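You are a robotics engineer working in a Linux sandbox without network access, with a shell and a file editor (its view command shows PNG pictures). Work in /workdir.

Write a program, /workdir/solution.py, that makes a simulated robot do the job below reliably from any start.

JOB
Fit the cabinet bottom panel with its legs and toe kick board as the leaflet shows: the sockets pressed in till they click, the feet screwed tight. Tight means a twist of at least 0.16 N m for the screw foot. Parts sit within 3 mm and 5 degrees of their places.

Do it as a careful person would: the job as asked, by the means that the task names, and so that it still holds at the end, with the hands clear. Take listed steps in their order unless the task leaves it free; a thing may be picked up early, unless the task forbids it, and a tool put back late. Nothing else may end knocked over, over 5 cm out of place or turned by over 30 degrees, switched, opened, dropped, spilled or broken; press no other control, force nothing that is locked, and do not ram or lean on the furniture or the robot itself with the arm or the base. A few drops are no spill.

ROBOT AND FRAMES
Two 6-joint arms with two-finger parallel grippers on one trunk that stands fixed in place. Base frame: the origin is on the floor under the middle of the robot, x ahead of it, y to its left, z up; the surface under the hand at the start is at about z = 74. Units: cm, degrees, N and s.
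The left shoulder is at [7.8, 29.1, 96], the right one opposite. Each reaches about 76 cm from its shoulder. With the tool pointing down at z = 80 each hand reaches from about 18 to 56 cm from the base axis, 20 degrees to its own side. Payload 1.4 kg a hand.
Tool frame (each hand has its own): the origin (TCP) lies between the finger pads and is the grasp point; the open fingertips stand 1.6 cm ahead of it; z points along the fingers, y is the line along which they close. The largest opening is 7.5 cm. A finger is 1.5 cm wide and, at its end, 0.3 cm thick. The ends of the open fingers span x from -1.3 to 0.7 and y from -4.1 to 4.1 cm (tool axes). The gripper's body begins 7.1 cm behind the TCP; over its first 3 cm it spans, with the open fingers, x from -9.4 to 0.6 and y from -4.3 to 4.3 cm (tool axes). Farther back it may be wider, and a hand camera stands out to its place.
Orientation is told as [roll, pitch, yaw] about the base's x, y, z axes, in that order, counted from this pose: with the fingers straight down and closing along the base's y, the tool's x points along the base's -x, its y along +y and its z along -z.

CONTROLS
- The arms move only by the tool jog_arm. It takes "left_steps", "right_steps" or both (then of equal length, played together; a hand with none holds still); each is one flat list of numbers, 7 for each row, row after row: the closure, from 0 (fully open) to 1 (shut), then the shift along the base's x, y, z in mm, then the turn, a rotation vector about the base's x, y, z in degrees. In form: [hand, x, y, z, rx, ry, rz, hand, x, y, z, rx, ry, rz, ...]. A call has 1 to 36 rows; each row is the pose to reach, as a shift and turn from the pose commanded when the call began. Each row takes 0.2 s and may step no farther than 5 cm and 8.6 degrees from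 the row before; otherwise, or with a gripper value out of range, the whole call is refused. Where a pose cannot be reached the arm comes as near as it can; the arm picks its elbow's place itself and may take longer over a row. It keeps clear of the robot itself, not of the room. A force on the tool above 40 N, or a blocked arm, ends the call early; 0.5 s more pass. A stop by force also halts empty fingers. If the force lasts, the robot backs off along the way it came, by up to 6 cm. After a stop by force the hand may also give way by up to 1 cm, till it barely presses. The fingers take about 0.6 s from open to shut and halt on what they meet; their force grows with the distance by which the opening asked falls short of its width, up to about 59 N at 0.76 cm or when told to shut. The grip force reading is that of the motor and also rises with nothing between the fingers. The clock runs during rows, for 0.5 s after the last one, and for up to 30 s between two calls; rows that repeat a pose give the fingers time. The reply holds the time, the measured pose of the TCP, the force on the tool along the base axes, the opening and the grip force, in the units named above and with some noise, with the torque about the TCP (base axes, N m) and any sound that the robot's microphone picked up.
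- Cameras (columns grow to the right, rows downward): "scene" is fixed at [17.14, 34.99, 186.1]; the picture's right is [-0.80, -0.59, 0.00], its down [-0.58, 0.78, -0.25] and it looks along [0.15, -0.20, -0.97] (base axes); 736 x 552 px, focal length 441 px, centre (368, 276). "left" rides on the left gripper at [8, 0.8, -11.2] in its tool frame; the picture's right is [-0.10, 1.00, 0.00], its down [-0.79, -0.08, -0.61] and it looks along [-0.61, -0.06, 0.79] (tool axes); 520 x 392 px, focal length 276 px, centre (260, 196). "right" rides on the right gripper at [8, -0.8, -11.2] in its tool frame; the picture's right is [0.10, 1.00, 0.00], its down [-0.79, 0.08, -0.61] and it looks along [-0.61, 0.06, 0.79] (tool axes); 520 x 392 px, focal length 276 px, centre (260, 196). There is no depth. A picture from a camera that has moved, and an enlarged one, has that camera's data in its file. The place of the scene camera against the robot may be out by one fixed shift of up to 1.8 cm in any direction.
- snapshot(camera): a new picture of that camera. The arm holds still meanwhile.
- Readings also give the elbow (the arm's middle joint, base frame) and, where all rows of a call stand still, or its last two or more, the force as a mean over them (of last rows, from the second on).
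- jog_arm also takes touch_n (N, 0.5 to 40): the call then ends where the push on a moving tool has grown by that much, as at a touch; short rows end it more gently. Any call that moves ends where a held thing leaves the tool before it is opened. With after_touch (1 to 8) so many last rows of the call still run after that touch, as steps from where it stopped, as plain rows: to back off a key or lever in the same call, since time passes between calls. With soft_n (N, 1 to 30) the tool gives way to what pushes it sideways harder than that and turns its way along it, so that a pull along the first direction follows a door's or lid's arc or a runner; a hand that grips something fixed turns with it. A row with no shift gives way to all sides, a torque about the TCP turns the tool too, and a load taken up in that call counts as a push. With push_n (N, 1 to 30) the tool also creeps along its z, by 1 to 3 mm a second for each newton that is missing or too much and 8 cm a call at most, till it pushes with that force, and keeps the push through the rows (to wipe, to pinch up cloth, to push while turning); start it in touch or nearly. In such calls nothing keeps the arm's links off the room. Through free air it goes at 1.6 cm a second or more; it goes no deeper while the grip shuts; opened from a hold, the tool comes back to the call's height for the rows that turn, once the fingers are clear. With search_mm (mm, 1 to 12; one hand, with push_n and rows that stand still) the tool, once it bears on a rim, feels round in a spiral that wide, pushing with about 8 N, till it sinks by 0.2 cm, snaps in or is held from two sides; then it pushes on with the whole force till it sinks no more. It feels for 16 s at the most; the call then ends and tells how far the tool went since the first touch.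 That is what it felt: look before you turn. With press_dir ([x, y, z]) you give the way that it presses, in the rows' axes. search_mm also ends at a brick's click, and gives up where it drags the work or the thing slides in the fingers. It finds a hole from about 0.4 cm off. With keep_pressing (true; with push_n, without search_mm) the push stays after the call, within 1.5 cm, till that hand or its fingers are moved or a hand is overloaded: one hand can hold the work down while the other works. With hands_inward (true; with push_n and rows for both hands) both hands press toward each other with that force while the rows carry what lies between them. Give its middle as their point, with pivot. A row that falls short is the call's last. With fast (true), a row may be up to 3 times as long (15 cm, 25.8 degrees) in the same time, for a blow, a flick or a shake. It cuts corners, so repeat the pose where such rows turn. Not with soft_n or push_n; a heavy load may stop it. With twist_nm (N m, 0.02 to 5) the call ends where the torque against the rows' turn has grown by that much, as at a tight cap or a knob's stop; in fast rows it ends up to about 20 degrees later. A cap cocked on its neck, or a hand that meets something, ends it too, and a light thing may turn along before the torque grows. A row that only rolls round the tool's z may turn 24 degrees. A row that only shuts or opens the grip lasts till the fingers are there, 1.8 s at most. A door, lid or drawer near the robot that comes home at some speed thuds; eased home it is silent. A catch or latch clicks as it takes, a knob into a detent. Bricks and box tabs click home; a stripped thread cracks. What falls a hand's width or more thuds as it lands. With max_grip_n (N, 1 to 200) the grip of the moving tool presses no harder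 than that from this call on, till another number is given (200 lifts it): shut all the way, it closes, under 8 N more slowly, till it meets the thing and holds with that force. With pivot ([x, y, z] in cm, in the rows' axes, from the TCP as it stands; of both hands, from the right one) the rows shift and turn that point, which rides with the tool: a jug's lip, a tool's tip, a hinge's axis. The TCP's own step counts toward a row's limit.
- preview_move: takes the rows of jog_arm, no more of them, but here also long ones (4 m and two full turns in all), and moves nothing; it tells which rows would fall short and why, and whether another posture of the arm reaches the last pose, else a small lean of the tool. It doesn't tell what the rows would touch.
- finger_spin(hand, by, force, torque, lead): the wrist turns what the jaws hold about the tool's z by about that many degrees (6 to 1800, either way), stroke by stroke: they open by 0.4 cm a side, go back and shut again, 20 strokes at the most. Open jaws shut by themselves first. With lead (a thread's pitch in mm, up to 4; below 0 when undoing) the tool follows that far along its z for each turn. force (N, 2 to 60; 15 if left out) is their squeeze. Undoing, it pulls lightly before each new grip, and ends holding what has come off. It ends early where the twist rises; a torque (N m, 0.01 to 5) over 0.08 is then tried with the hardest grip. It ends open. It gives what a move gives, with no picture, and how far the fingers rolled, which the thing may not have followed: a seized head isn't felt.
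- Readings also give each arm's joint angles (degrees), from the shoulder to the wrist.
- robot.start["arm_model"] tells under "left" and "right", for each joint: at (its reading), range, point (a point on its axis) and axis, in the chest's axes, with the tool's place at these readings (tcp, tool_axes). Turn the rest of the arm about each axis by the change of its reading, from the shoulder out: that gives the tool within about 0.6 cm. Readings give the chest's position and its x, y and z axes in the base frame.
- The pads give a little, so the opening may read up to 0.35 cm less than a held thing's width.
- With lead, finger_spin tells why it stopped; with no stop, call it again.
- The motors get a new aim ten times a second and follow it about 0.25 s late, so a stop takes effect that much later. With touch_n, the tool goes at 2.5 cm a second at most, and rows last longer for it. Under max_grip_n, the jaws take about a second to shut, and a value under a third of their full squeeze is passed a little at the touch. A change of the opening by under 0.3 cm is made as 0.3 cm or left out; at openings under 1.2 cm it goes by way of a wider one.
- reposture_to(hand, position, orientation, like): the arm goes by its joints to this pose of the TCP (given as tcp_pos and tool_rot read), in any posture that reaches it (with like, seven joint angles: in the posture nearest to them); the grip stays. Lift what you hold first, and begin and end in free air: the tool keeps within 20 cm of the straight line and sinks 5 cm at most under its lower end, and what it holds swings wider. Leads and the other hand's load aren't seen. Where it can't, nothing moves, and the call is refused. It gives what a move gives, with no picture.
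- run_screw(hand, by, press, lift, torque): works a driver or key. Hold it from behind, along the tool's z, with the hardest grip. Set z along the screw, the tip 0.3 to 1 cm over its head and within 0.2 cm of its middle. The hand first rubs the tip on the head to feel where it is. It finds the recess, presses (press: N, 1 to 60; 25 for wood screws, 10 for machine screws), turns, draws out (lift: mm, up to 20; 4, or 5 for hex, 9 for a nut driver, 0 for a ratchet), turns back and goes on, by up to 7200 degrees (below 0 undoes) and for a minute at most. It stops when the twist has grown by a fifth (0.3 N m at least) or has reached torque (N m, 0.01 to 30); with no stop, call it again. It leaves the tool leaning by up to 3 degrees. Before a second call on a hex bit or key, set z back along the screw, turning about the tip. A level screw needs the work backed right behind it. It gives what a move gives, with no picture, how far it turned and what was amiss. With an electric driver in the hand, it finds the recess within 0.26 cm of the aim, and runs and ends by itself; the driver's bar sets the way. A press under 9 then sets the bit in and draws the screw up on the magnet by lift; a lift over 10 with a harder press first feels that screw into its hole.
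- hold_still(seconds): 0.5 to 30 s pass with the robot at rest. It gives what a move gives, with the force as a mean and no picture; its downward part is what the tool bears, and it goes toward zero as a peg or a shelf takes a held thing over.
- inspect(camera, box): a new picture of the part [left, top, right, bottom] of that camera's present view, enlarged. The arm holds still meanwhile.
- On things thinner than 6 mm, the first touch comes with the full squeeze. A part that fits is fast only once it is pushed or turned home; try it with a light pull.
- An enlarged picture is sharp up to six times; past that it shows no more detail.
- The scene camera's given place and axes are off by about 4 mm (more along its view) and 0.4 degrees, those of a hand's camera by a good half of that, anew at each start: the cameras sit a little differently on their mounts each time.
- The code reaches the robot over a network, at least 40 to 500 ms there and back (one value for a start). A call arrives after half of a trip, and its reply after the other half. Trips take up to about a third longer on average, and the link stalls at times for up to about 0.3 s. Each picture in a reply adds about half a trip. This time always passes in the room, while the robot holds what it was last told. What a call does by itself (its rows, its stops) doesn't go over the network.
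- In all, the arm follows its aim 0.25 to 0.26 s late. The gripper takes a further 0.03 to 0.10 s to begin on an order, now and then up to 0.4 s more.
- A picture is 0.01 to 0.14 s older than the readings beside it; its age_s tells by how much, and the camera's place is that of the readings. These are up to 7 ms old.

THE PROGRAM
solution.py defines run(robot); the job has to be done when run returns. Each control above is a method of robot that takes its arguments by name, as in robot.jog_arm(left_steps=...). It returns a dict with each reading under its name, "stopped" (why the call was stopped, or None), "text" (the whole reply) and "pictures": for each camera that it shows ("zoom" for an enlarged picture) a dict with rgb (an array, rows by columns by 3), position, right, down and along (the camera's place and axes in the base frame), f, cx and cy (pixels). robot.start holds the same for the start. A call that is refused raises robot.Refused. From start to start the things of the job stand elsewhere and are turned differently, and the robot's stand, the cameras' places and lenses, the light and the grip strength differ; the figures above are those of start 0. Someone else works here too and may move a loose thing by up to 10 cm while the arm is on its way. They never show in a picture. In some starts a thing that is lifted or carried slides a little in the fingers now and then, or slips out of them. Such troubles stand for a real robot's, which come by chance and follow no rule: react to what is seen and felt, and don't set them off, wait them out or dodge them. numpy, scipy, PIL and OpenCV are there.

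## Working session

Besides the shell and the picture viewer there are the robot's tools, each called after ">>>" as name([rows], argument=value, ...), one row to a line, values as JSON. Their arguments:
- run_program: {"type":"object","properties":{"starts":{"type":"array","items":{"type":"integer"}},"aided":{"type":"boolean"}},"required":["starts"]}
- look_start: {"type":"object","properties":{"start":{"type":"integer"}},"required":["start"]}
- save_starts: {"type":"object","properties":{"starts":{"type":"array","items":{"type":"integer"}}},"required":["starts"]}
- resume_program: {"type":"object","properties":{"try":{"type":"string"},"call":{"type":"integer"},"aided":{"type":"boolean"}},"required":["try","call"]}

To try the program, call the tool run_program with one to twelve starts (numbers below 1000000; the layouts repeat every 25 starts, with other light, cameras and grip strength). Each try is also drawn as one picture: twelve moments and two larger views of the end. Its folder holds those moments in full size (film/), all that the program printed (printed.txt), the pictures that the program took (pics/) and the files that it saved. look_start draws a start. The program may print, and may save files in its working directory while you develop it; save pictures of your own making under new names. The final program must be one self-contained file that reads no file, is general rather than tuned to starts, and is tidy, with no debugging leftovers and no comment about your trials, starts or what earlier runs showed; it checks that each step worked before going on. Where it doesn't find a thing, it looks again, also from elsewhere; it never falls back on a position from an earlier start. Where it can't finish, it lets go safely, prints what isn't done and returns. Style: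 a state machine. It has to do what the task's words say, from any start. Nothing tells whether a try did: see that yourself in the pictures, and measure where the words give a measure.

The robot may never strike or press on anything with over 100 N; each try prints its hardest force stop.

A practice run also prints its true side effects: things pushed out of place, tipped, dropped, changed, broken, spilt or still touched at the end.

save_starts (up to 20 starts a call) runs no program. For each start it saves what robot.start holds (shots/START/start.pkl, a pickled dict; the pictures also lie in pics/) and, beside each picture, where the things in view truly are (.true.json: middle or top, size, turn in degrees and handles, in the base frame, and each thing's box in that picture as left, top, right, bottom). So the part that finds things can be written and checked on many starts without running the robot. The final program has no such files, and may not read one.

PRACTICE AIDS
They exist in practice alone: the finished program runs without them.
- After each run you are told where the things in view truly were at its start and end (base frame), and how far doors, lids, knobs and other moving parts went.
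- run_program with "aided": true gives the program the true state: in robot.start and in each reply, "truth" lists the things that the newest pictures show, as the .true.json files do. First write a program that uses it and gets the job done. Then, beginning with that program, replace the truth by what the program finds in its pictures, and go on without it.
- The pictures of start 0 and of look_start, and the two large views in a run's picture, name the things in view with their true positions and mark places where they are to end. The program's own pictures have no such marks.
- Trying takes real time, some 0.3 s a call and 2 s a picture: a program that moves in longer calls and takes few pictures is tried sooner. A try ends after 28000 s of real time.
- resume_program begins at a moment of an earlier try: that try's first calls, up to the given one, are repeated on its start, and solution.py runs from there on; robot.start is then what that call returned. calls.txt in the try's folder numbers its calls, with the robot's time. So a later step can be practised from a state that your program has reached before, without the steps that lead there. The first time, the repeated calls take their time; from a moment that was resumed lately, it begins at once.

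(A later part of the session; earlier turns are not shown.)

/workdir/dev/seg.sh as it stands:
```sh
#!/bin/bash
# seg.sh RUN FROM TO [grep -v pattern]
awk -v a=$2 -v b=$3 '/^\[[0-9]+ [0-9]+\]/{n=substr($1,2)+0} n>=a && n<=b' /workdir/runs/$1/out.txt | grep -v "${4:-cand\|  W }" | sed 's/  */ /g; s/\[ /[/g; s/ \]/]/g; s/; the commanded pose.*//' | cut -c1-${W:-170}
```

>>> run_program(starts=[200,201,203,205,207,209,210,211,215,216,217,218])

```text
start 200: the program ran to its end; ended at 1626 s after 756 calls; force stops 0; side effects: none; picture: runs/042_start200/film.png
truly, at the start (base frame, cm): plinth leg middle [61.2, -25.3, 75.5], turned -103.0 degrees; plinth leg middle [44.9, -41.0, 77.8], turned -90.0 degrees; plinth leg middle [49.2, -25.9, 77.8], turned 164.0 degrees; plinth leg middle [58.3, -17.6, 77.8], turned -141.0 degrees; kick clip middle [25.0, 14.7, 74.8], turned 0.0 degrees; kick clip middle [29.9, 39.4, 74.8], turned 22.0 degrees; toe kick board middle [41.9, -31.5, 79.4], turned 2.0 degrees; leg socket middle [61.0, 40.8, 75.8], turned 59.0 degrees; screw foot middle [22.8, -8.8, 75.6], turned 156.0 degrees; leg socket middle [39.6, 54.9, 75.8], turned -149.0 degrees; screw foot middle [23.4, -17.0, 75.6], turned 172.0 degrees; leg socket middle [60.1, 50.1, 75.8], turned -74.0 degrees; screw foot middle [57.4, 13.9, 75.6], turned 21.0 degrees; leg socket middle [50.0, 32.7, 76.6], turned -90.0 degrees; screw foot middle [36.1, -20.2, 75.8], turned -90.0 degrees; board holder middle [41.9, -32.5, 75.2], turned -178.0 degrees
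truly, at the end (base frame, cm): plinth leg middle [34.7, -1.4, 80.6], turned -179.0 degrees; plinth leg middle [45.8, 19.9, 80.6], turned -88.0 degrees; plinth leg middle [46.5, -1.0, 80.6], turned 90.0 degrees; plinth leg middle [34.0, 19.5, 80.6], turned -88.0 degrees; kick clip middle [33.4, -1.4, 79.2], turned -88.0 degrees; kick clip middle [32.8, 19.5, 79.2], turned -88.0 degrees; toe kick board middle [29.7, 9.0, 80.6], turned -88.0 degrees; leg socket middle [34.0, 19.5, 76.6], turned 92.0 degrees; screw foot middle [34.7, -1.4, 84.5], turned -129.0 degrees; leg socket middle [46.5, -1.0, 76.6], turned 92.0 degrees; screw foot middle [34.0, 19.5, 84.5], turned 171.0 degrees; leg socket middle [34.7, -1.4, 76.6], turned 92.0 degrees; screw foot middle [45.8, 19.9, 84.5], turned 23.0 degrees; leg socket middle [45.8, 19.9, 76.6], turned -88.0 degrees; screw foot middle [46.5, -1.0, 84.5], turned -61.0 degrees
All parts are fitted.

start 201: the program ran to its end; ended at 1572 s after 680 calls; force stops 0; side effects: none; picture: runs/042_start201/film.png
truly, at the start (base frame, cm): plinth leg middle [28.5, -19.3, 77.8], turned -179.0 degrees; plinth leg middle [66.7, -11.4, 77.8], turned -33.0 degrees; plinth leg middle [68.7, -26.5, 77.8], turned 138.0 degrees; plinth leg middle [64.3, -1.4, 77.8], turned 92.0 degrees; kick clip middle [36.6, 26.0, 74.8], turned 129.0 degrees; kick clip middle [56.1, 44.5, 74.8], turned -174.0 degrees; toe kick board middle [48.0, -37.5, 79.4], turned -15.0 degrees; leg socket middle [64.7, 37.1, 75.8], turned 55.0 degrees; screw foot middle [28.7, -4.3, 75.6], turned 25.0 degrees; leg socket middle [32.4, 34.4, 75.8], turned -25.0 degrees; screw foot middle [28.7, 3.1, 75.6], turned -178.0 degrees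; leg socket middle [43.1, 43.7, 75.8], turned -96.0 degrees; screw foot middle [41.1, -17.2, 75.8], turned -90.0 degrees; leg socket middle [53.6, 26.0, 76.6], turned -91.0 degrees; screw foot middle [41.1, -25.2, 75.8], turned -90.0 degrees; cabinet bottom panel middle [44.9, 5.0, 74.9], turned -90.0 degrees
truly, at the end (base frame, cm): plinth leg middle [51.7, 15.4, 80.6], turned 180.0 degrees; plinth leg middle [39.9, 15.4, 80.6], turned 0.0 degrees; plinth leg middle [51.7, -5.6, 80.6], turned -179.0 degrees; plinth leg middle [39.9, -5.6, 80.6], turned 88.0 degrees; kick clip middle [38.7, -5.6, 79.2], turned -89.0 degrees; kick clip middle [38.8, 15.4, 79.2], turned -89.0 degrees; toe kick board middle [35.4, 4.8, 80.6], turned -90.0 degrees; leg socket middle [39.9, -5.6, 76.6], turned 90.0 degrees; screw foot middle [51.7, -5.6, 84.5], turned -32.0 degrees; leg socket middle [39.9, 15.4, 76.6], turned -90.0 degrees; screw foot middle [51.7, 15.4, 84.5], turned -101.0 degrees; leg socket middle [51.7, -5.6, 76.6], turned -90.0 degrees; screw foot middle [39.9, 15.4, 84.5], turned -91.0 degrees; leg socket middle [51.7, 15.4, 76.6], turned -90.0 degrees; screw foot middle [39.9, -5.6, 84.5], turned -64.0 degrees
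All parts are fitted.

start 203: the program ran to its end; ended at 1877 s after 833 calls; force stops 0; side effects: none; picture: runs/042_start203/film.png
truly, at the start (base frame, cm): plinth leg middle [61.3, -6.7, 77.8], turned -5.0 degrees; plinth leg middle [27.2, -19.5, 77.8], turned 73.0 degrees; plinth leg middle [48.2, -32.5, 75.9], turned 42.0 degrees; plinth leg middle [62.2, -33.4, 75.5], turned 38.0 degrees; kick clip middle [36.5, 40.2, 74.8], turned -39.0 degrees; kick clip middle [34.3, 26.5, 74.8], turned 15.0 degrees; toe kick board middle [45.6, -47.2, 78.8], turned -14.0 degrees; leg socket middle [47.1, 36.1, 76.6], turned -88.0 degrees; screw foot middle [29.5, -5.7, 75.6], turned -96.0 degrees; leg socket middle [57.8, 45.3, 75.8], turned -100.0 degrees; screw foot middle [31.1, -33.1, 75.6], turned -154.0 degrees; leg socket middle [45.5, 47.9, 75.8], turned 100.0 degrees; screw foot middle [41.1, -17.2, 75.8], turned -90.0 degrees; leg socket middle [65.7, 39.1, 75.8], turned -70.0 degrees; screw foot middle [41.1, -25.2, 75.8], turned -90.0 degrees; cabinet bottom panel middle [44.9, 5.0, 74.9], turned -90.0 degrees
truly, at the end (base frame, cm): plinth leg middle [51.5, -5.7, 80.6], turned -1.0 degrees; plinth leg middle [51.7, 15.3, 80.6], turned 90.0 degrees; plinth leg middle [39.9, 15.4, 80.6], turned 89.0 degrees; plinth leg middle [39.7, -5.5, 80.6], turned -1.0 degrees; kick clip middle [38.6, 15.5, 79.2], turned -92.0 degrees; kick clip middle [38.5, -5.5, 79.2], turned -91.0 degrees; toe kick board middle [35.2, 5.0, 80.6], turned -90.0 degrees; leg socket middle [51.5, -5.7, 76.6], turned -91.0 degrees; screw foot middle [51.7, 15.3, 84.5], turned -5.0 degrees; leg socket middle [39.9, 15.4, 76.6], turned -91.0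 degrees; screw foot middle [51.5, -5.7, 84.5], turned 173.0 degrees; leg socket middle [51.7, 15.3, 76.6], turned 89.0 degrees; screw foot middle [39.9, 15.4, 84.5], turned -80.0 degrees; leg socket middle [39.7, -5.6, 76.6], turned -91.0 degrees; screw foot middle [39.7, -5.5, 84.5], turned -89.0 degrees
All parts are fitted.

start 205: the program ran to its end; ended at 1743 s after 845 calls; force stops 0; side effects: none; picture: runs/042_start205/film.png
truly, at the start (base frame, cm): plinth leg middle [52.8, -46.0, 77.8], turned 118.0 degrees; plinth leg middle [66.1, -24.5, 77.8], turned 84.0 degrees; plinth leg middle [34.5, -23.5, 77.8], turned -106.0 degrees; plinth leg middle [69.1, -6.7, 77.8], turned 157.0 degrees; kick clip middle [67.7, 19.6, 74.8], turned 139.0 degrees; kick clip middle [34.9, 12.7, 74.8], turned -23.0 degrees; toe kick board middle [58.0, -53.5, 79.4], turned 8.0 degrees; leg socket middle [50.6, 21.2, 76.6], turned -92.0 degrees; screw foot middle [32.5, -29.4, 75.6], turned -4.0 degrees; leg socket middle [50.2, 12.6, 76.6], turned -92.0 degrees; screw foot middle [38.3, -40.2, 75.8], turned -90.0 degrees; leg socket middle [38.9, 24.3, 75.8], turned 95.0 degrees; screw foot middle [34.1, -16.9, 75.6], turned -83.0 degrees; leg socket middle [68.2, 0.4, 75.8], turned 1.0 degrees; screw foot middle [71.2, -38.0, 75.6], turned 87.0 degrees; leg holder middle [50.0, -36.2, 74.9], turned -90.0 degrees
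truly, at the end (base frame, cm): plinth leg middle [56.3, -20.3, 80.6], turned 180.0 degrees; plinth leg middle [44.6, 0.8, 80.6], turned 178.0 degrees; plinth leg middle [56.5, 0.8, 80.6], turned -90.0 degrees; plinth leg middle [44.5, -20.2, 80.6], turned 179.0 degrees; kick clip middle [44.3, -0.4, 79.2], turned -17.0 degrees; kick clip middle [43.3, -20.2, 79.2], turned -90.0 degrees; toe kick board middle [35.9, 4.3, 76.9], turned 77.0 degrees; leg socket middle [56.4, 0.7, 76.6], turned -90.0 degrees; screw foot middle [56.3, -20.3, 84.5], turned 92.0 degrees; leg socket middle [56.3, -20.3, 76.6], turned -90.0 degrees; screw foot middle [56.5, 0.8, 84.5], turned -88.0 degrees; leg socket middle [44.6, 0.8, 76.6], turned 90.0 degrees; screw foot middle [44.6, 0.8, 84.5], turned -148.0 degrees; leg socket middle [44.5, -20.2, 76.6], turned 90.0 degrees; screw foot middle [44.5, -20.2, 84.5], turned 117.0 degrees
Not done: board
Gave up: no board is to be found

start 207: the program ran to its end; ended at 1277 s after 475 calls; force stops 4, the hardest at 40 N; side effects: none; picture: runs/042_start207/film.png
truly, at the start (base frame, cm): plinth leg middle [39.6, -25.3, 75.5], turned 93.0 degrees; plinth leg middle [57.2, 8.3, 77.8], turned -27.0 degrees; plinth leg middle [59.4, -25.0, 75.5], turned 45.0 degrees; plinth leg middle [58.1, -4.7, 77.8], turned -142.0 degrees; kick clip middle [22.5, 41.8, 74.8], turned -1.0 degrees; kick clip middle [29.6, 33.7, 74.8], turned -170.0 degrees; toe kick board middle [38.9, -31.8, 79.4], turned 0.0 degrees; leg socket middle [43.0, 55.4, 75.8], turned 126.0 degrees; screw foot middle [24.3, -12.9, 75.7], turned -62.0 degrees; leg socket middle [64.0, 44.3, 75.8], turned -112.0 degrees; screw foot middle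 [41.9, -42.4, 75.6], turned -111.0 degrees; leg socket middle [58.4, 35.8, 75.8], turned -50.0 degrees; screw foot middle [36.1, -12.2, 75.8], turned -90.0 degrees; leg socket middle [23.7, 19.7, 75.8], turned -136.0 degrees; screw foot middle [36.1, -20.2, 75.8], turned -90.0 degrees; leg holder middle [40.0, -16.2, 74.9], turned -90.0 degrees
truly, at the end (base frame, cm): plinth leg middle [43.7, -26.3, 75.5], turned 90.0 degrees; plinth leg middle [46.7, 20.5, 80.6], turned 0.0 degrees; plinth leg middle [34.9, 20.6, 80.6], turned -90.0 degrees; plinth leg middle [46.7, -0.5, 80.6], turned 179.0 degrees; kick clip middle [22.5, 41.8, 74.8], turned -1.0 degrees; kick clip middle [29.6, 33.7, 74.8], turned -170.0 degrees; toe kick board middle [38.9, -31.8, 79.4], turned 0.0 degrees; leg socket middle [46.8, 20.5, 76.6], turned 90.0 degrees; screw foot middle [24.3, -12.9, 75.7], turned -62.0 degrees; leg socket middle [34.9, -0.4, 76.6], turned 90.0 degrees; screw foot middle [41.9, -42.4, 75.6], turned -111.0 degrees; leg socket middle [35.0, 20.6, 76.6], turned -90.0 degrees; screw foot middle [36.1, -12.2, 75.8], turned -90.0 degrees; leg socket middle [46.7, -0.5, 76.6], turned -90.0 degrees; screw foot middle [36.1, -20.2, 75.8], turned -90.0 degrees
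Not done: leg at station 4
Not done: clip at station 3
Not done: clip at station 4
Not done: foot at station 1
Not done: foot at station 2
Not done: foot at station 3
Not done: foot at station 4
Not done: board
Gave up: no leg is to be found

start 209: the program ran to its end; ended at 1495 s after 686 calls; force stops 0; side effects: none; picture: runs/042_start209/film.png
truly, at the start (base frame, cm): plinth leg middle [57.8, -0.4, 77.8], turned 69.0 degrees; plinth leg middle [61.7, -17.7, 77.8], turned -42.0 degrees; plinth leg middle [36.0, -42.7, 77.8], turned -33.0 degrees; plinth leg middle [59.0, -10.2, 77.8], turned 22.0 degrees; kick clip middle [27.7, 41.8, 74.8], turned -104.0 degrees; kick clip middle [23.5, 33.6, 74.8], turned -127.0 degrees; toe kick board middle [37.7, -31.4, 79.4], turned -6.0 degrees; leg socket middle [49.4, 51.1, 75.8], turned 75.0 degrees; screw foot middle [24.5, -4.0, 75.6], turned 4.0 degrees; leg socket middle [22.7, 17.2, 75.8], turned -133.0 degrees; screw foot middle [20.5, -17.4, 75.6], turned 56.0 degrees; leg socket middle [51.2, 40.5, 76.6], turned -94.0 degrees; screw foot middle [36.1, -12.2, 75.8], turned -90.0 degrees; leg socket middle [30.5, 50.9, 75.8], turned -176.0 degrees; screw foot middle [36.1, -20.2, 75.8], turned -90.0 degrees; leg holder middle [40.0, -16.2, 74.9], turned -90.0 degrees
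truly, at the end (base frame, cm): plinth leg middle [46.5, 20.1, 80.6], turned 88.0 degrees; plinth leg middle [34.5, -0.8, 80.6], turned -91.0 degrees; plinth leg middle [46.2, -1.0, 80.6], turned 0.0 degrees; plinth leg middle [34.7, 20.2, 80.6], turned 87.0 degrees; kick clip middle [33.2, -0.8, 79.2], turned -90.0 degrees; kick clip middle [33.5, 20.3, 79.2], turned -90.0 degrees; toe kick board middle [30.0, 9.7, 80.6], turned -91.0 degrees; leg socket middle [46.2, -0.9, 76.6], turned 89.0 degrees; screw foot middle [46.2, -1.0, 84.5], turned -59.0 degrees; leg socket middle [34.4, -0.8, 76.6], turned -91.0 degrees; screw foot middle [34.7, 20.2, 84.5], turned -117.0 degrees; leg socket middle [46.5, 20.1, 76.6], turned -91.0 degrees; screw foot middle [46.5, 20.1, 84.5], turned -82.0 degrees; leg socket middle [34.7, 20.2, 76.6], turned 89.0 degrees; screw foot middle [34.5, -0.8, 84.5], turned -61.0 degrees
All parts are fitted.

start 210: the program ran to its end; ended at 1356 s after 687 calls; force stops 0; side effects: none; picture: runs/042_start210/film.png
truly, at the start (base frame, cm): plinth leg middle [41.8, -42.7, 77.8], turned -9.0 degrees; plinth leg middle [69.6, -23.7, 77.8], turned 1.0 degrees; plinth leg middle [61.5, 6.4, 77.8], turned 38.0 degrees; plinth leg middle [61.0, -1.4, 77.8], turned 155.0 degrees; kick clip middle [40.2, 54.4, 74.8], turned 154.0 degrees; kick clip middle [30.0, 36.1, 74.8], turned 169.0 degrees; toe kick board middle [51.7, -30.1, 79.4], turned 0.0 degrees; leg socket middle [42.1, 30.4, 75.8], turned 175.0 degrees; screw foot middle [62.4, -11.8, 75.6], turned 85.0 degrees; leg socket middle [50.8, 32.5, 76.6], turned -95.0 degrees; screw foot middle [28.1, 6.6, 75.6], turned 5.0 degrees; leg socket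 middle [59.5, 40.4, 76.6], turned -95.0 degrees; screw foot middle [39.8, -11.9, 75.8], turned -85.0 degrees; leg socket middle [55.2, 54.1, 75.8], turned 5.0 degrees; screw foot middle [40.5, -19.9, 75.8], turned -85.0 degrees; leg holder middle [44.0, -15.5, 74.9], turned -85.0 degrees
truly, at the end (base frame, cm): plinth leg middle [51.2, -0.8, 80.6], turned 1.0 degrees; plinth leg middle [39.6, 20.4, 80.6], turned 89.0 degrees; plinth leg middle [51.5, 20.3, 80.6], turned -1.0 degrees; plinth leg middle [39.4, -0.6, 80.6], turned 179.0 degrees; kick clip middle [38.2, -0.6, 79.2], turned -89.0 degrees; kick clip middle [38.5, 20.4, 79.2], turned -89.0 degrees; toe kick board middle [35.1, 9.9, 80.6], turned -91.0 degrees; leg socket middle [51.2, -0.8, 76.6], turned 89.0 degrees; screw foot middle [51.2, -0.8, 84.5], turned 92.0 degrees; leg socket middle [51.5, 20.3, 76.6], turned -91.0 degrees; screw foot middle [51.5, 20.3, 84.5], turned 95.0 degrees; leg socket middle [39.7, 20.4, 76.6], turned -91.0 degrees; screw foot middle [39.6, 20.4, 84.5], turned -80.0 degrees; leg socket middle [39.4, -0.6, 76.6], turned -91.0 degrees; screw foot middle [39.4, -0.6, 84.5], turned -85.0 degrees
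All parts are fitted.

start 211: the program ran to its end; ended at 1431 s after 719 calls; force stops 0; side effects: none; picture: runs/042_start211/film.png
truly, at the start (base frame, cm): plinth leg middle [23.4, 15.3, 77.8], turned 44.0 degrees; plinth leg middle [32.5, -27.6, 77.8], turned 160.0 degrees; plinth leg middle [60.5, 3.6, 77.8], turned 18.0 degrees; plinth leg middle [59.3, -7.1, 77.8], turned 149.0 degrees; kick clip middle [30.1, 60.0, 74.8], turned 67.0 degrees; kick clip middle [43.1, 62.5, 74.8], turned -85.0 degrees; toe kick board middle [44.1, -20.9, 79.4], turned -2.0 degrees; leg socket middle [30.4, 48.4, 75.8], turned -106.0 degrees; screw foot middle [20.4, -2.0, 75.6], turned -121.0 degrees; leg socket middle [40.9, 41.6, 76.6], turned -87.0 degrees; screw foot middle [23.3, -11.6, 75.6], turned 17.0 degrees; leg socket middle [31.8, 40.0, 75.8], turned 18.0 degrees; screw foot middle [36.1, -2.2, 75.8], turned -90.0 degrees; leg socket middle [67.1, 40.0, 75.8], turned 161.0 degrees; screw foot middle [36.1, -10.2, 75.8], turned -90.0 degrees; leg holder middle [40.0, -6.2, 74.9], turned -90.0 degrees
truly, at the end (base frame, cm): plinth leg middle [46.6, 30.5, 80.6], turned 178.0 degrees; plinth leg middle [46.6, 9.5, 80.6], turned 89.0 degrees; plinth leg middle [34.8, 30.4, 80.6], turned 88.0 degrees; plinth leg middle [34.8, 9.5, 80.6], turned 178.0 degrees; kick clip middle [33.6, 30.4, 79.2], turned -90.0 degrees; kick clip middle [33.6, 9.4, 79.2], turned -90.0 degrees; toe kick board middle [30.2, 19.9, 80.6], turned -90.0 degrees; leg socket middle [46.6, 9.5, 76.6], turned -90.0 degrees; screw foot middle [34.8, 9.5, 84.5], turned 63.0 degrees; leg socket middle [46.6, 30.5, 76.6], turned -90.0 degrees; screw foot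 middle [34.8, 30.4, 84.5], turned 103.0 degrees; leg socket middle [34.8, 30.4, 76.6], turned 90.0 degrees; screw foot middle [46.6, 30.5, 84.5], turned -85.0 degrees; leg socket middle [34.8, 9.5, 76.6], turned 90.0 degrees; screw foot middle [46.6, 9.5, 84.5], turned -98.0 degrees; socket holder middle [44.6, 46.1, 74.9], turned -87.0 degrees
All parts are fitted.

start 215: the program ran to its end; ended at 1315 s after 670 calls; force stops 0; side effects: none; picture: runs/042_start215/film.png
truly, at the start (base frame, cm): plinth leg middle [46.5, -7.9, 78.0], turned -95.0 degrees; plinth leg middle [34.5, -32.3, 77.8], turned -177.0 degrees; plinth leg middle [61.1, 14.2, 77.8], turned -85.0 degrees; plinth leg middle [67.4, -21.5, 77.8], turned 17.0 degrees; kick clip middle [36.5, 47.1, 74.8], turned -100.0 degrees; kick clip middle [32.6, 35.8, 74.8], turned -112.0 degrees; toe kick board middle [43.3, -25.0, 79.4], turned 1.0 degrees; leg socket middle [44.7, 56.4, 75.8], turned 167.0 degrees; screw foot middle [28.8, 1.7, 75.6], turned -159.0 degrees; leg socket middle [29.5, 24.5, 75.8], turned -84.0 degrees; screw foot middle [30.3, -14.6, 75.8], turned -95.0 degrees; leg socket middle [62.1, 56.6, 75.8], turned -83.0 degrees; screw foot middle [64.1, 3.8, 75.6], turned 135.0 degrees; leg socket middle [64.0, 23.7, 75.8], turned 26.0 degrees; screw foot middle [38.1, -15.2, 75.8], turned -95.0 degrees; leg holder middle [42.3, -11.6, 74.9], turned -95.0 degrees
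truly, at the end (base frame, cm): plinth leg middle [51.3, 25.4, 80.6], turned -90.0 degrees; plinth leg middle [51.4, 4.4, 80.6], turned -89.0 degrees; plinth leg middle [39.6, 4.3, 80.6], turned 91.0 degrees; kick clip middle [38.3, 25.3, 79.2], turned -90.0 degrees; kick clip middle [38.4, 4.3, 79.2], turned -90.0 degrees; toe kick board middle [35.0, 14.9, 80.6], turned -89.0 degrees; leg socket middle [51.3, 25.4, 76.6], turned 90.0 degrees; screw foot middle [51.3, 25.4, 84.5], turned -80.0 degrees; leg socket middle [51.4, 4.4, 76.6], turned -90.0 degrees; screw foot middle [39.5, 25.3, 84.5], turned -94.0 degrees; leg socket middle [39.6, 4.3, 76.6], turned -90.0 degrees; screw foot middle [39.6, 4.3, 84.5], turned 139.0 degrees; leg socket middle [39.5, 25.3, 76.6], turned 90.0 degrees; screw foot middle [51.4, 4.4, 84.5], turned -94.0 degrees
All parts are fitted.

start 216: the program ran to its end; ended at 1381 s after 709 calls; force stops 0; side effects: none; picture: runs/042_start216/film.png
truly, at the start (base frame, cm): plinth leg middle [50.4, -9.4, 78.0], turned -89.0 degrees; plinth leg middle [33.8, -33.9, 77.8], turned 58.0 degrees; plinth leg middle [61.1, 2.2, 77.8], turned -163.0 degrees; plinth leg middle [65.4, -10.8, 77.8], turned -96.0 degrees; kick clip middle [32.5, 50.4, 74.8], turned 113.0 degrees; kick clip middle [32.8, 38.2, 74.8], turned -62.0 degrees; toe kick board middle [43.7, -25.5, 79.4], turned 2.0 degrees; leg socket middle [63.8, 24.8, 75.8], turned -106.0 degrees; screw foot middle [60.9, 9.5, 75.6], turned -143.0 degrees; leg socket middle [45.9, 42.2, 76.6], turned -80.0 degrees; leg socket middle [63.0, 38.8, 75.8], turned 146.0 degrees; screw foot middle [26.8, 7.6, 75.6], turned 88.0 degrees; leg socket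 middle [53.8, 43.5, 76.6], turned -80.0 degrees; screw foot middle [42.7, -17.5, 75.8], turned -89.0 degrees; cabinet bottom panel middle [44.9, 15.0, 74.9], turned -90.0 degrees; board holder middle [43.8, -26.5, 75.2], turned -178.0 degrees
truly, at the end (base frame, cm): plinth leg middle [51.7, 25.3, 80.6], turned -93.0 degrees; plinth leg middle [51.2, 4.4, 80.6], turned -3.0 degrees; plinth leg middle [39.9, 25.6, 80.6], turned 178.0 degrees; plinth leg middle [39.4, 4.6, 80.6], turned -93.0 degrees; kick clip middle [38.2, 4.6, 79.2], turned -90.0 degrees; kick clip middle [38.6, 25.6, 79.2], turned -89.0 degrees; toe kick board middle [35.0, 15.2, 80.6], turned -91.0 degrees; leg socket middle [39.5, 4.6, 76.6], turned -91.0 degrees; screw foot middle [39.4, 4.6, 84.5], turned -146.0 degrees; leg socket middle [51.7, 25.3, 76.6], turned -91.0 degrees; screw foot middle [51.7, 25.3, 84.5], turned -143.0 degrees; leg socket middle [39.9, 25.6, 76.6], turned 89.0 degrees; screw foot middle [51.2, 4.4, 84.5], turned 149.0 degrees; leg socket middle [51.2, 4.4, 76.6], turned -91.0 degrees; screw foot middle [39.9, 25.6, 84.5], turned -91.0 degrees
All parts are fitted.

start 217: the program ran to its end; ended at 1848 s after 871 calls; force stops 0; side effects: none; picture: runs/042_start217/film.png
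truly, at the start (base frame, cm): plinth leg middle [56.9, 13.3, 77.8], turned 76.0 degrees; plinth leg middle [21.0, -24.3, 77.8], turned 120.0 degrees; plinth leg middle [51.0, -12.2, 78.0], turned -90.0 degrees; plinth leg middle [61.9, -10.7, 77.8], turned -95.0 degrees; kick clip middle [30.7, 38.1, 74.8], turned -91.0 degrees; kick clip middle [31.6, 31.0, 74.8], turned 55.0 degrees; toe kick board middle [42.6, -31.1, 79.4], turned -9.0 degrees; leg socket middle [33.2, 53.8, 75.8], turned -179.0 degrees; screw foot middle [23.6, 6.5, 75.6], turned 112.0 degrees; leg socket middle [22.8, 38.5, 75.8], turned -88.0 degrees; screw foot middle [23.0, -9.9, 75.6], turned -93.0 degrees; leg socket middle [59.9, 27.0, 75.8], turned -59.0 degrees; screw foot middle [55.5, -22.0, 75.7], turned 77.0 degrees; leg socket middle [50.3, 54.2, 75.8], turned -176.0 degrees; screw foot middle [36.1, -20.2, 75.8], turned -90.0 degrees; cabinet bottom panel middle [39.9, 10.0, 74.9], turned -90.0 degrees
truly, at the end (base frame, cm): plinth leg middle [46.4, 20.4, 80.6], turned 91.0 degrees; plinth leg middle [34.8, -0.7, 80.6], turned -92.0 degrees; plinth leg middle [46.6, -0.6, 80.6], turned -89.0 degrees; kick clip middle [33.4, 20.2, 79.2], turned -88.0 degrees; kick clip middle [33.6, -0.7, 79.2], turned -90.0 degrees; toe kick board middle [31.5, -34.8, 77.1], turned -48.0 degrees; leg socket middle [46.4, 20.4, 76.6], turned 91.0 degrees; screw foot middle [46.4, 20.4, 84.5], turned 162.0 degrees; leg socket middle [46.6, -0.6, 76.6], turned 91.0 degrees; screw foot middle [34.8, -0.7, 84.5], turned -20.0 degrees; leg socket middle [34.6, 20.3, 76.6], turned -89.0 degrees; screw foot middle [46.6, -0.6, 84.5], turned 132.0 degrees; leg socket middle [34.8, -0.7, 76.6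], turned 91.0 degrees; screw foot middle [34.6, 20.3, 84.5], turned -94.0 degrees
Not done: board
Gave up: no board is to be found

start 218: the program ran to its end; ended at 1442 s after 672 calls; force stops 0; side effects: none; picture: runs/042_start218/film.png
truly, at the start (base frame, cm): plinth leg middle [48.9, -17.2, 78.0], turned -90.0 degrees; plinth leg middle [48.8, -48.0, 77.8], turned 84.0 degrees; plinth leg middle [73.0, -16.6, 77.8], turned 50.0 degrees; plinth leg middle [65.1, -24.9, 77.8], turned 34.0 degrees; kick clip middle [44.6, 46.3, 74.8], turned -110.0 degrees; kick clip middle [29.8, 12.8, 74.8], turned -176.0 degrees; toe kick board middle [42.1, -35.1, 79.4], turned -10.0 degrees; leg socket middle [64.6, 38.2, 75.8], turned 108.0 degrees; screw foot middle [28.7, -18.3, 75.6], turned -71.0 degrees; leg socket middle [37.1, 29.2, 75.8], turned 157.0 degrees; screw foot middle [64.4, -16.0, 75.6], turned 159.0 degrees; leg socket middle [35.1, 37.4, 75.8], turned 93.0 degrees; screw foot middle [27.1, -3.3, 75.6], turned 121.0 degrees; leg socket middle [55.1, 49.8, 75.8], turned 38.0 degrees; screw foot middle [41.1, -25.2, 75.8], turned -90.0 degrees; leg holder middle [45.0, -21.2, 74.9], turned -90.0 degrees
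truly, at the end (base frame, cm): plinth leg middle [51.5, -5.7, 80.6], turned -90.0 degrees; plinth leg middle [51.5, 15.4, 80.6], turned 90.0 degrees; plinth leg middle [39.7, -5.6, 80.6], turned 91.0 degrees; plinth leg middle [39.7, 15.4, 80.6], turned 89.0 degrees; kick clip middle [38.4, 15.4, 79.2], turned -88.0 degrees; kick clip middle [38.4, -5.6, 79.2], turned -88.0 degrees; toe kick board middle [35.0, 4.8, 80.6], turned -90.0 degrees; leg socket middle [39.7, -5.6, 76.6], turned 90.0 degrees; screw foot middle [39.7, 15.4, 84.5], turned -72.0 degrees; leg socket middle [51.5, 15.3, 76.6], turned 90.0 degrees; screw foot middle [51.5, -5.7, 84.5], turned 159.0 degrees; leg socket middle [51.5, -5.6, 76.6], turned 90.0 degrees; screw foot middle [51.5, 15.4, 84.5], turned -141.0 degrees; leg socket middle [39.7, 15.4, 76.6], turned -90.0 degrees; screw foot middle [39.7, -5.6, 84.5], turned -85.0 degrees
All parts are fitted.
```

```bash
cd /workdir; for s in 200 201 203 205 207 209 210 211 215 216 217 218; do echo "== $s: $(grep -c SHORT runs/042_start$s/out.txt) short; swings $(grep swing runs/042_start$s/out.txt | awk '{printf $NF" "}'); reloc $(grep -c RELOC runs/042_start$s/out.txt)"; grep "SETBACK" runs/042_start$s/out.txt | cut -c1-110; done
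```

```text
== 200: 0 short; swings ; reloc 0
[266 568] SETBACK the fingers missed the clip
== 201: 0 short; swings ; reloc 0
== 203: 0 short; swings ; reloc 0
[170 376] SETBACK the fingers missed the leg
[183 418] SETBACK the fingers missed the leg
[195 454] SETBACK the fingers missed the leg
== 205: 0 short; swings ; reloc 9
== 207: 0 short; swings ; reloc 0
[224 560] SETBACK the right arm was stopped: stopped in row 7 (right hand): the force on the tool passed its l
[234 584] SETBACK the right arm was stopped: stopped in row 7 (right hand): the force on the tool passed its l
[244 608] SETBACK the right arm was stopped: stopped in row 7 (right hand): the force on the tool passed its l
[304 764] SETBACK the right arm was stopped: stopped in row 7 (right hand): the force on the tool passed its l
== 209: 1 short; swings ; reloc 0
== 210: 0 short; swings ; reloc 0
== 211: 0 short; swings ; reloc 0
== 215: 0 short; swings ; reloc 0
== 216: 0 short; swings ; reloc 0
== 217: 1 short; swings ; reloc 1
[71 140] SETBACK the fingers missed the socket
[666 1357] SETBACK the right arm was stopped: stopped in row 7 (right hand): the held thing left the tool; the
[691 1408] SETBACK the fingers missed the board
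[752 1546] SETBACK the fingers missed the board
== 218: 0 short; swings ; reloc 0
```

```bash
cd /workdir; grep -n "board" runs/042_start205/out.txt | grep "==" | head -5; grep -n "board" runs/042_start217/out.txt | grep "==" | head -3
```

```text
753:[715 1413] == CHOOSE ('board', 2)
755:[715 1413] == APPROACH ('board', 2)
758:[718 1418] == SURVEY ('board', 2)
837:[761 1529] == CHOOSE ('board', 2)
838:[761 1529] == SURVEY ('board', 2)
698:[657 1343] == CHOOSE ('board', 2)
700:[657 1343] == MEASURE_BOARD ('board', 2)
705:[660 1347] == CHOOSE ('board', 2)
```

```bash
cd /workdir; grep -n "move board\|measure\|  W board" runs/042_start205/out.txt | head -20 | cut -c1-190; W=170 dev/seg.sh 042_start205 710 730 | head -40
```

```text
77:[48 72]   W board [ 57.81 -54.99  78.77] yaw 8 lean 0 False
233:[134 244]   move board [ 57.81 -54.99  78.77] lean 0 False right (1.2, (-1.0, -1.0), 8.4, 0) tilt 23 cost 5.4 False [36.1   3.82 74.  ]
235:[136 248]   measure [-0.16 -0.73  0.21 -0.01  0.03 -0.1 ] 0.86 1.00 0.84 [ 57.66 -55.73  78.99] 
239:[136 248]   move board [ 57.66 -55.71  78.99] lean 0 False right (1.2, (-1.0, -1.0), 8.4, 0) tilt 23 cost 5.4 False [36.1   3.82 74.  ]
558:[410 778]    reply jog_arm {'stopped': 'stopped in row 13 (left hand): the torque grew by the amount asked; the commanded pose is now the measured one'}
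627:[521 1009]    reply jog_arm {'stopped': 'stopped in row 4 (right hand): the torque grew by the amount asked; the commanded pose is now the measured one'}
684:[610 1210]    reply jog_arm {'stopped': 'stopped in row 11 (left hand): the torque grew by the amount asked; the commanded pose is now the measured one'}
740:[701 1401]    reply jog_arm {'stopped': 'stopped in row 21 (right hand): the torque grew by the amount asked; the commanded pose is now the measured one'}
754:[715 1413]   move board [36.1   3.82 78.8 ] lean 0 False right (1.2, (-1.0, -1.0), 8.4, 0) tilt 15 cost 8.4 False [ 32.98 -35.84  74.  ]
[710 1408] tighten 9 0.26 F 7.2 [0.03 0.11 0.01 -0.24 -0.13 -7.25]
[711 1409] tighten 10 0.31 F 7.2 [0.06 0.07 0.01 -0.23 -0.17 -8.15]
[712 1410] tighten 11 0.44 F 6.9 [0.07 0.11 0. -0.3 -0.1 -8.44]
[715 1413] == CHOOSE ('board', 2)
[715 1413] move board [36.1 3.82 78.8] lean 0 False right (1.2, (-1.0, -1.0), 8.4, 0) tilt 15 cost 8.4 False [32.98 -35.84 74.]
[715 1413] == APPROACH ('board', 2)
[716 1417] resync right False [0.15 0.76 -0.66 0.57 -0.23 -0.55]
[718 1418] seen [0.05 -0.01 0. -0.02 -0.06 0.57] 0.00 0.70 0.00 
[718 1418] == SURVEY ('board', 2)
[720 1420] panel [0.15 0.23 0.12 0.04 -0.05 0.08] 0.42 0.18 0.15 
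[721 1420] panel [0.59 -0.05 0. 0.01 -0.01 0.08] 0.36 0.17 0.13 WIDE
[721 1420] panel [-0.02 -0.04 -0.01 0.08 0.2 -0.1] 0.73 0.57 0.64 WIDE
[721 1420] panel [0.15 0.23 0.12 0.04 -0.05 0.08] 0.42 0.18 0.15 
[721 1420] panel [0.03 0.07 -0. 0.08 0.2 -0.1] 0.73 0.57 0.64 
[721 1420] panel [0.02 -0. 0. 0. -0.01 -0.01] 0.35 0.17 0.12 
[721 1420] panel [0.27 -0.19 -0.01 0.07 0.11 -0.25] 0.31 0.57 0.30 
[721 1420] panel [0.14 0.15 0.1 0.03 -0.05 0.18] 0.41 0.18 0.16 
[721 1420] panel [-0. -0. -0.01 0.08 0.2 -0.] 0.73 0.57 0.64 
[721 1420] RELOCATED [0. 0. 0. 0. 0. 0.] [1.4 0.66 1.14]
[721 1420] panel [0.15 0.23 0.12 0.04 -0.05 0.08] 0.42 0.18 0.15 
[723 1430] panel [0.3 -0.24 -0.01 -0.01 0.02 -0.29] 0.24 0.16 0.20 
[724 1430] panel [-0.11 0.39 0.01 0.01 0. -9.81] 0.52 0.22 0.19 WIDE
[724 1430] panel [0.01 -0.04 -0.02 0.08 0.19 -0.19] 0.71 0.57 0.64 WIDE
[724 1430] panel [0.3 -0.24 -0.01 -0.01 0.02 -0.29] 0.24 0.16 0.20 
[724 1430] panel [-0.11 -0.12 -0.04 0.09 0.19 -0.19] 0.71 0.57 0.64 
[724 1430] panel [0.01 -0. 0.01 -0. 0. 0.03] 0.52 0.22 0.19 
[724 1430] panel [-0.43 -0.37 -0.21 0.07 0.04 0.19] 0.22 0.57 0.38 
[724 1430] panel [0.41 -0.12 0.01 -0. 0.01 -0.11] 0.24 0.16 0.18 
[724 1430] panel [-0. -0. -0.02 0.08 0.19 -0.] 0.71 0.57 0.64 
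[724 1430] RELOCATED [0. 0. 0. 0. 0. 0.] [1.2 0.74 0.95]
[724 1430] panel [0.3 -0.24 -0.01 -0.01 0.02 -0.29] 0.24 0.16 0.20 
[728 1444] panel [-0.5 -0.33 -0.05 0.07 0.05 -0.35] 0.63 0.45 0.49 
```

View /workdir/runs/042_start205/film.png

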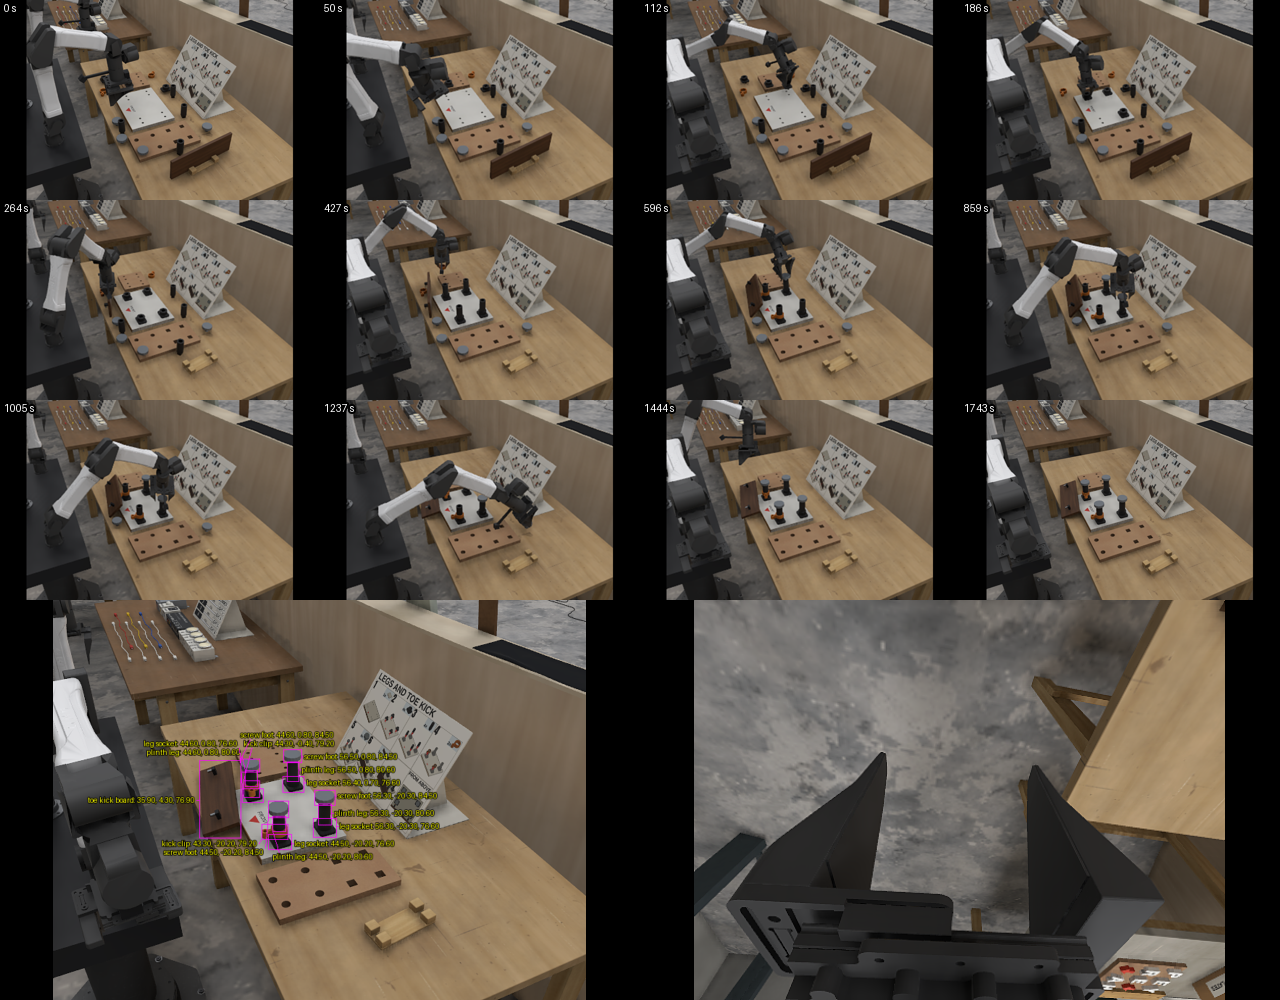

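```bash
cd /workdir; ls runs/042_start205/film/; W=170 dev/seg.sh 042_start205 134 152 | head -40; grep -n "move\|== " runs/042_start205/out.txt | grep "move" | sed -n 6,22p | cut -c1-175
```

```text
00_0s.png
01_50s.png
02_112s.png
03_186s.png
04_264s.png
05_427s.png
06_596s.png
07_859s.png
08_1005s.png
09_1237s.png
10_1444s.png
11_1743s.png
[134 244] panel [-0.09 -0.09 -0.06 0.03 0.11 -0.33] 0.96 0.43 0.64 
[134 244] verify 0.91 1.00 [44.4 -21.64 76.65] 
[134 244] == CHOOSE ('leg', 0)
[134 244] move board [57.81 -54.99 78.77] lean 0 False right (1.2, (-1.0, -1.0), 8.4, 0) tilt 23 cost 5.4 False [36.1 3.82 74.]
[134 244] == MEASURE_BOARD ('leg', 0)
[136 248] measure [-0.16 -0.73 0.21 -0.01 0.03 -0.1] 0.86 1.00 0.84 [57.66 -55.73 78.99] 
[136 248] facing [0.48 -0.37]
[136 248] yaw 7.8
[136 248] == CHOOSE ('leg', 0)
[136 248] move board [57.66 -55.71 78.99] lean 0 False right (1.2, (-1.0, -1.0), 8.4, 0) tilt 23 cost 5.4 False [36.1 3.82 74.]
[136 248] == APPROACH ('leg', 0)
[138 251] seen [-0.02 0.02 0.01 0.1 0.03 -0.07] 0.84 0.75 0.86 
[138 251] == GRASP ('leg', 0)
[140 254] grasp [0.1 0.14 0.37 0.12 -0.15 0.05] 1.17 [0.21 0.14 0.39 -0.26 -0.13 0.1]
[141 255] lifted [-0.34 0.18 -0.61 0.52 1.38 -0.06] F -2.1
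[141 255] == CARRY ('leg', 0)
[142 261] arrived [-0.19 -0.16 0.07 -0.55 0.3 0.04] [42.02 28.65 95.86 41.35 79.58 -35.69]
[142 261] == SET_DOWN ('leg', 0)
[143 262] by [0 0 2] [-0.41 0.23 0.01] [-0.62 0.41 -0.03]
[144 263] by [0. 0. 0.6] [-0.3 0.05 -0.2] [-0.45 0.28 -0.16]
[145 264] push [-0.3 0.05 0.] [-0. -0. -4.] -> [-0.6 0.04 -0.14] [-0.63 -0.04 0.03] F 4.3
[145 264] level [-0. 0. -0.13 -0. 0.59 0.]
[146 266] press -0.01 0 -> [-0.26 -0.73 -0.33 -0.22 0.35 -0.11] F -0.5 1.17
[149 268] put 0.82 [36.1 3.82 78.8] 
[149 268] == CHOOSE ('leg', 0)
[149 268] move leg [33.52 -24.47 77.66] lean 0 False left (3.0, (-0.5, 0.1), 6.0, 0) tilt 38 cost 1.8 True [56.12 -0.6 76.8]
[149 268] == READ_TENON ('leg', 0)
233:[134 244]   move board [ 57.81 -54.99  78.77] lean 0 False right (1.2, (-1.0, -1.0), 8.4, 0) tilt 23 cost 5.4 False [36.1   3.82 74.  ]
239:[136 248]   move board [ 57.66 -55.71  78.99] lean 0 False right (1.2, (-1.0, -1.0), 8.4, 0) tilt 23 cost 5.4 False [36.1   3.82 74.  ]
255:[149 268]   move leg [ 33.52 -24.47  77.66] lean 0 False left (3.0, (-0.5, 0.1), 6.0, 0) tilt 38 cost 1.8 True [56.12 -0.6  76.8 ]
259:[154 283]   move leg [ 33.52 -24.99  77.66] lean 0 False left (3.0, (-0.5, 0.1), 6.0, 0) tilt 38 cost 1.8 True [56.12 -0.6  76.8 ]
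288:[170 311]   move leg [ 52.02 -46.94  77.7 ] lean 0 False right (3.0, (-0.5, 0.1), 4.4, 0) tilt 23 cost 0.9 True [ 55.92 -20.9   76.8 ]
292:[174 320]   move leg [ 52.22 -47.1   77.7 ] lean 0 False right (3.0, (-0.5, 0.1), 4.4, 0) tilt 22 cost 0.9 True [ 55.92 -20.9   76.8 ]
321:[190 346]   move leg [ 65.11 -25.29  77.61] lean 0 False right (3.0, (-0.15, 0.9), 6.2, 0) tilt 37 cost 2.7 True [43.59 -0.45 76.8 ]
325:[193 351]   move leg [ 65.41 -25.4   77.61] lean 0 False right (3.0, (-0.5, 0.1), 6.0, 0) tilt 38 cost 2.4 True [43.59 -0.45 76.8 ]
354:[209 377]   move leg [68.17 -7.97 77.43] lean 0 False right (3.0, (-0.15, 0.9), 4.2, 0) tilt 53 cost 3.9 True [ 44.1  -21.31  76.8 ]
358:[212 381]   move leg [68.37 -7.76 77.43] lean 0 False right (3.0, (-0.15, 0.9), 4.2, 0) tilt 53 cost 4.2 True [ 44.1  -21.31  76.8 ]
387:[228 408]   move clip [66.62 18.72 74.66] lean 0 False left (4.0, (-0.15, 0.9), 0.8, 0.2) tilt 38 cost 9.1 False [51.23 28.12 74.  ]
402:[243 434]   move clip [50.63 29.16 74.8 ] lean 0 False left (4.0, (-0.15, 0.9), 0.8, 0.2) tilt 15 cost 2.3 True [43.96 -0.37 78.4 ]
453:[270 481]   move clip [33.69 11.4  74.71] lean 0 False left (4.0, (-0.15, 0.9), 0.8, 0.2) tilt 15 cost 16.3 False [51.24 28.67 74.  ]
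469:[285 511]   move clip [50.2  29.27 74.8 ] lean 0 False left (4.0, (-0.15, 0.9), 0.8, 0.2) tilt 45 cost 4.9 True [ 43.79 -21.28  78.4 ]
504:[305 542]   move foot [ 37.26 -41.18  75.95] lean 0 True right (4.7, (-0.15, 0.9), 2.55, 1.8) tilt 37 cost 1.9 True [55.45 -0.3  82.8 ]
570:[422 789]   move foot [ 31.49 -30.42  75.65] lean 0 False right (4.7, (-0.15, 0.9), 2.55, 1.8) tilt 23 cost 0.9 True [ 55.68 -21.3   82.8 ]
635:[529 1016]   move foot [ 33.05 -17.85  75.67] lean 0 False right (4.7, (-0.15, 0.9), 2.55, 1.8) tilt 22 cost 0.8 True [43.72 -0.35 82.8 ]
```

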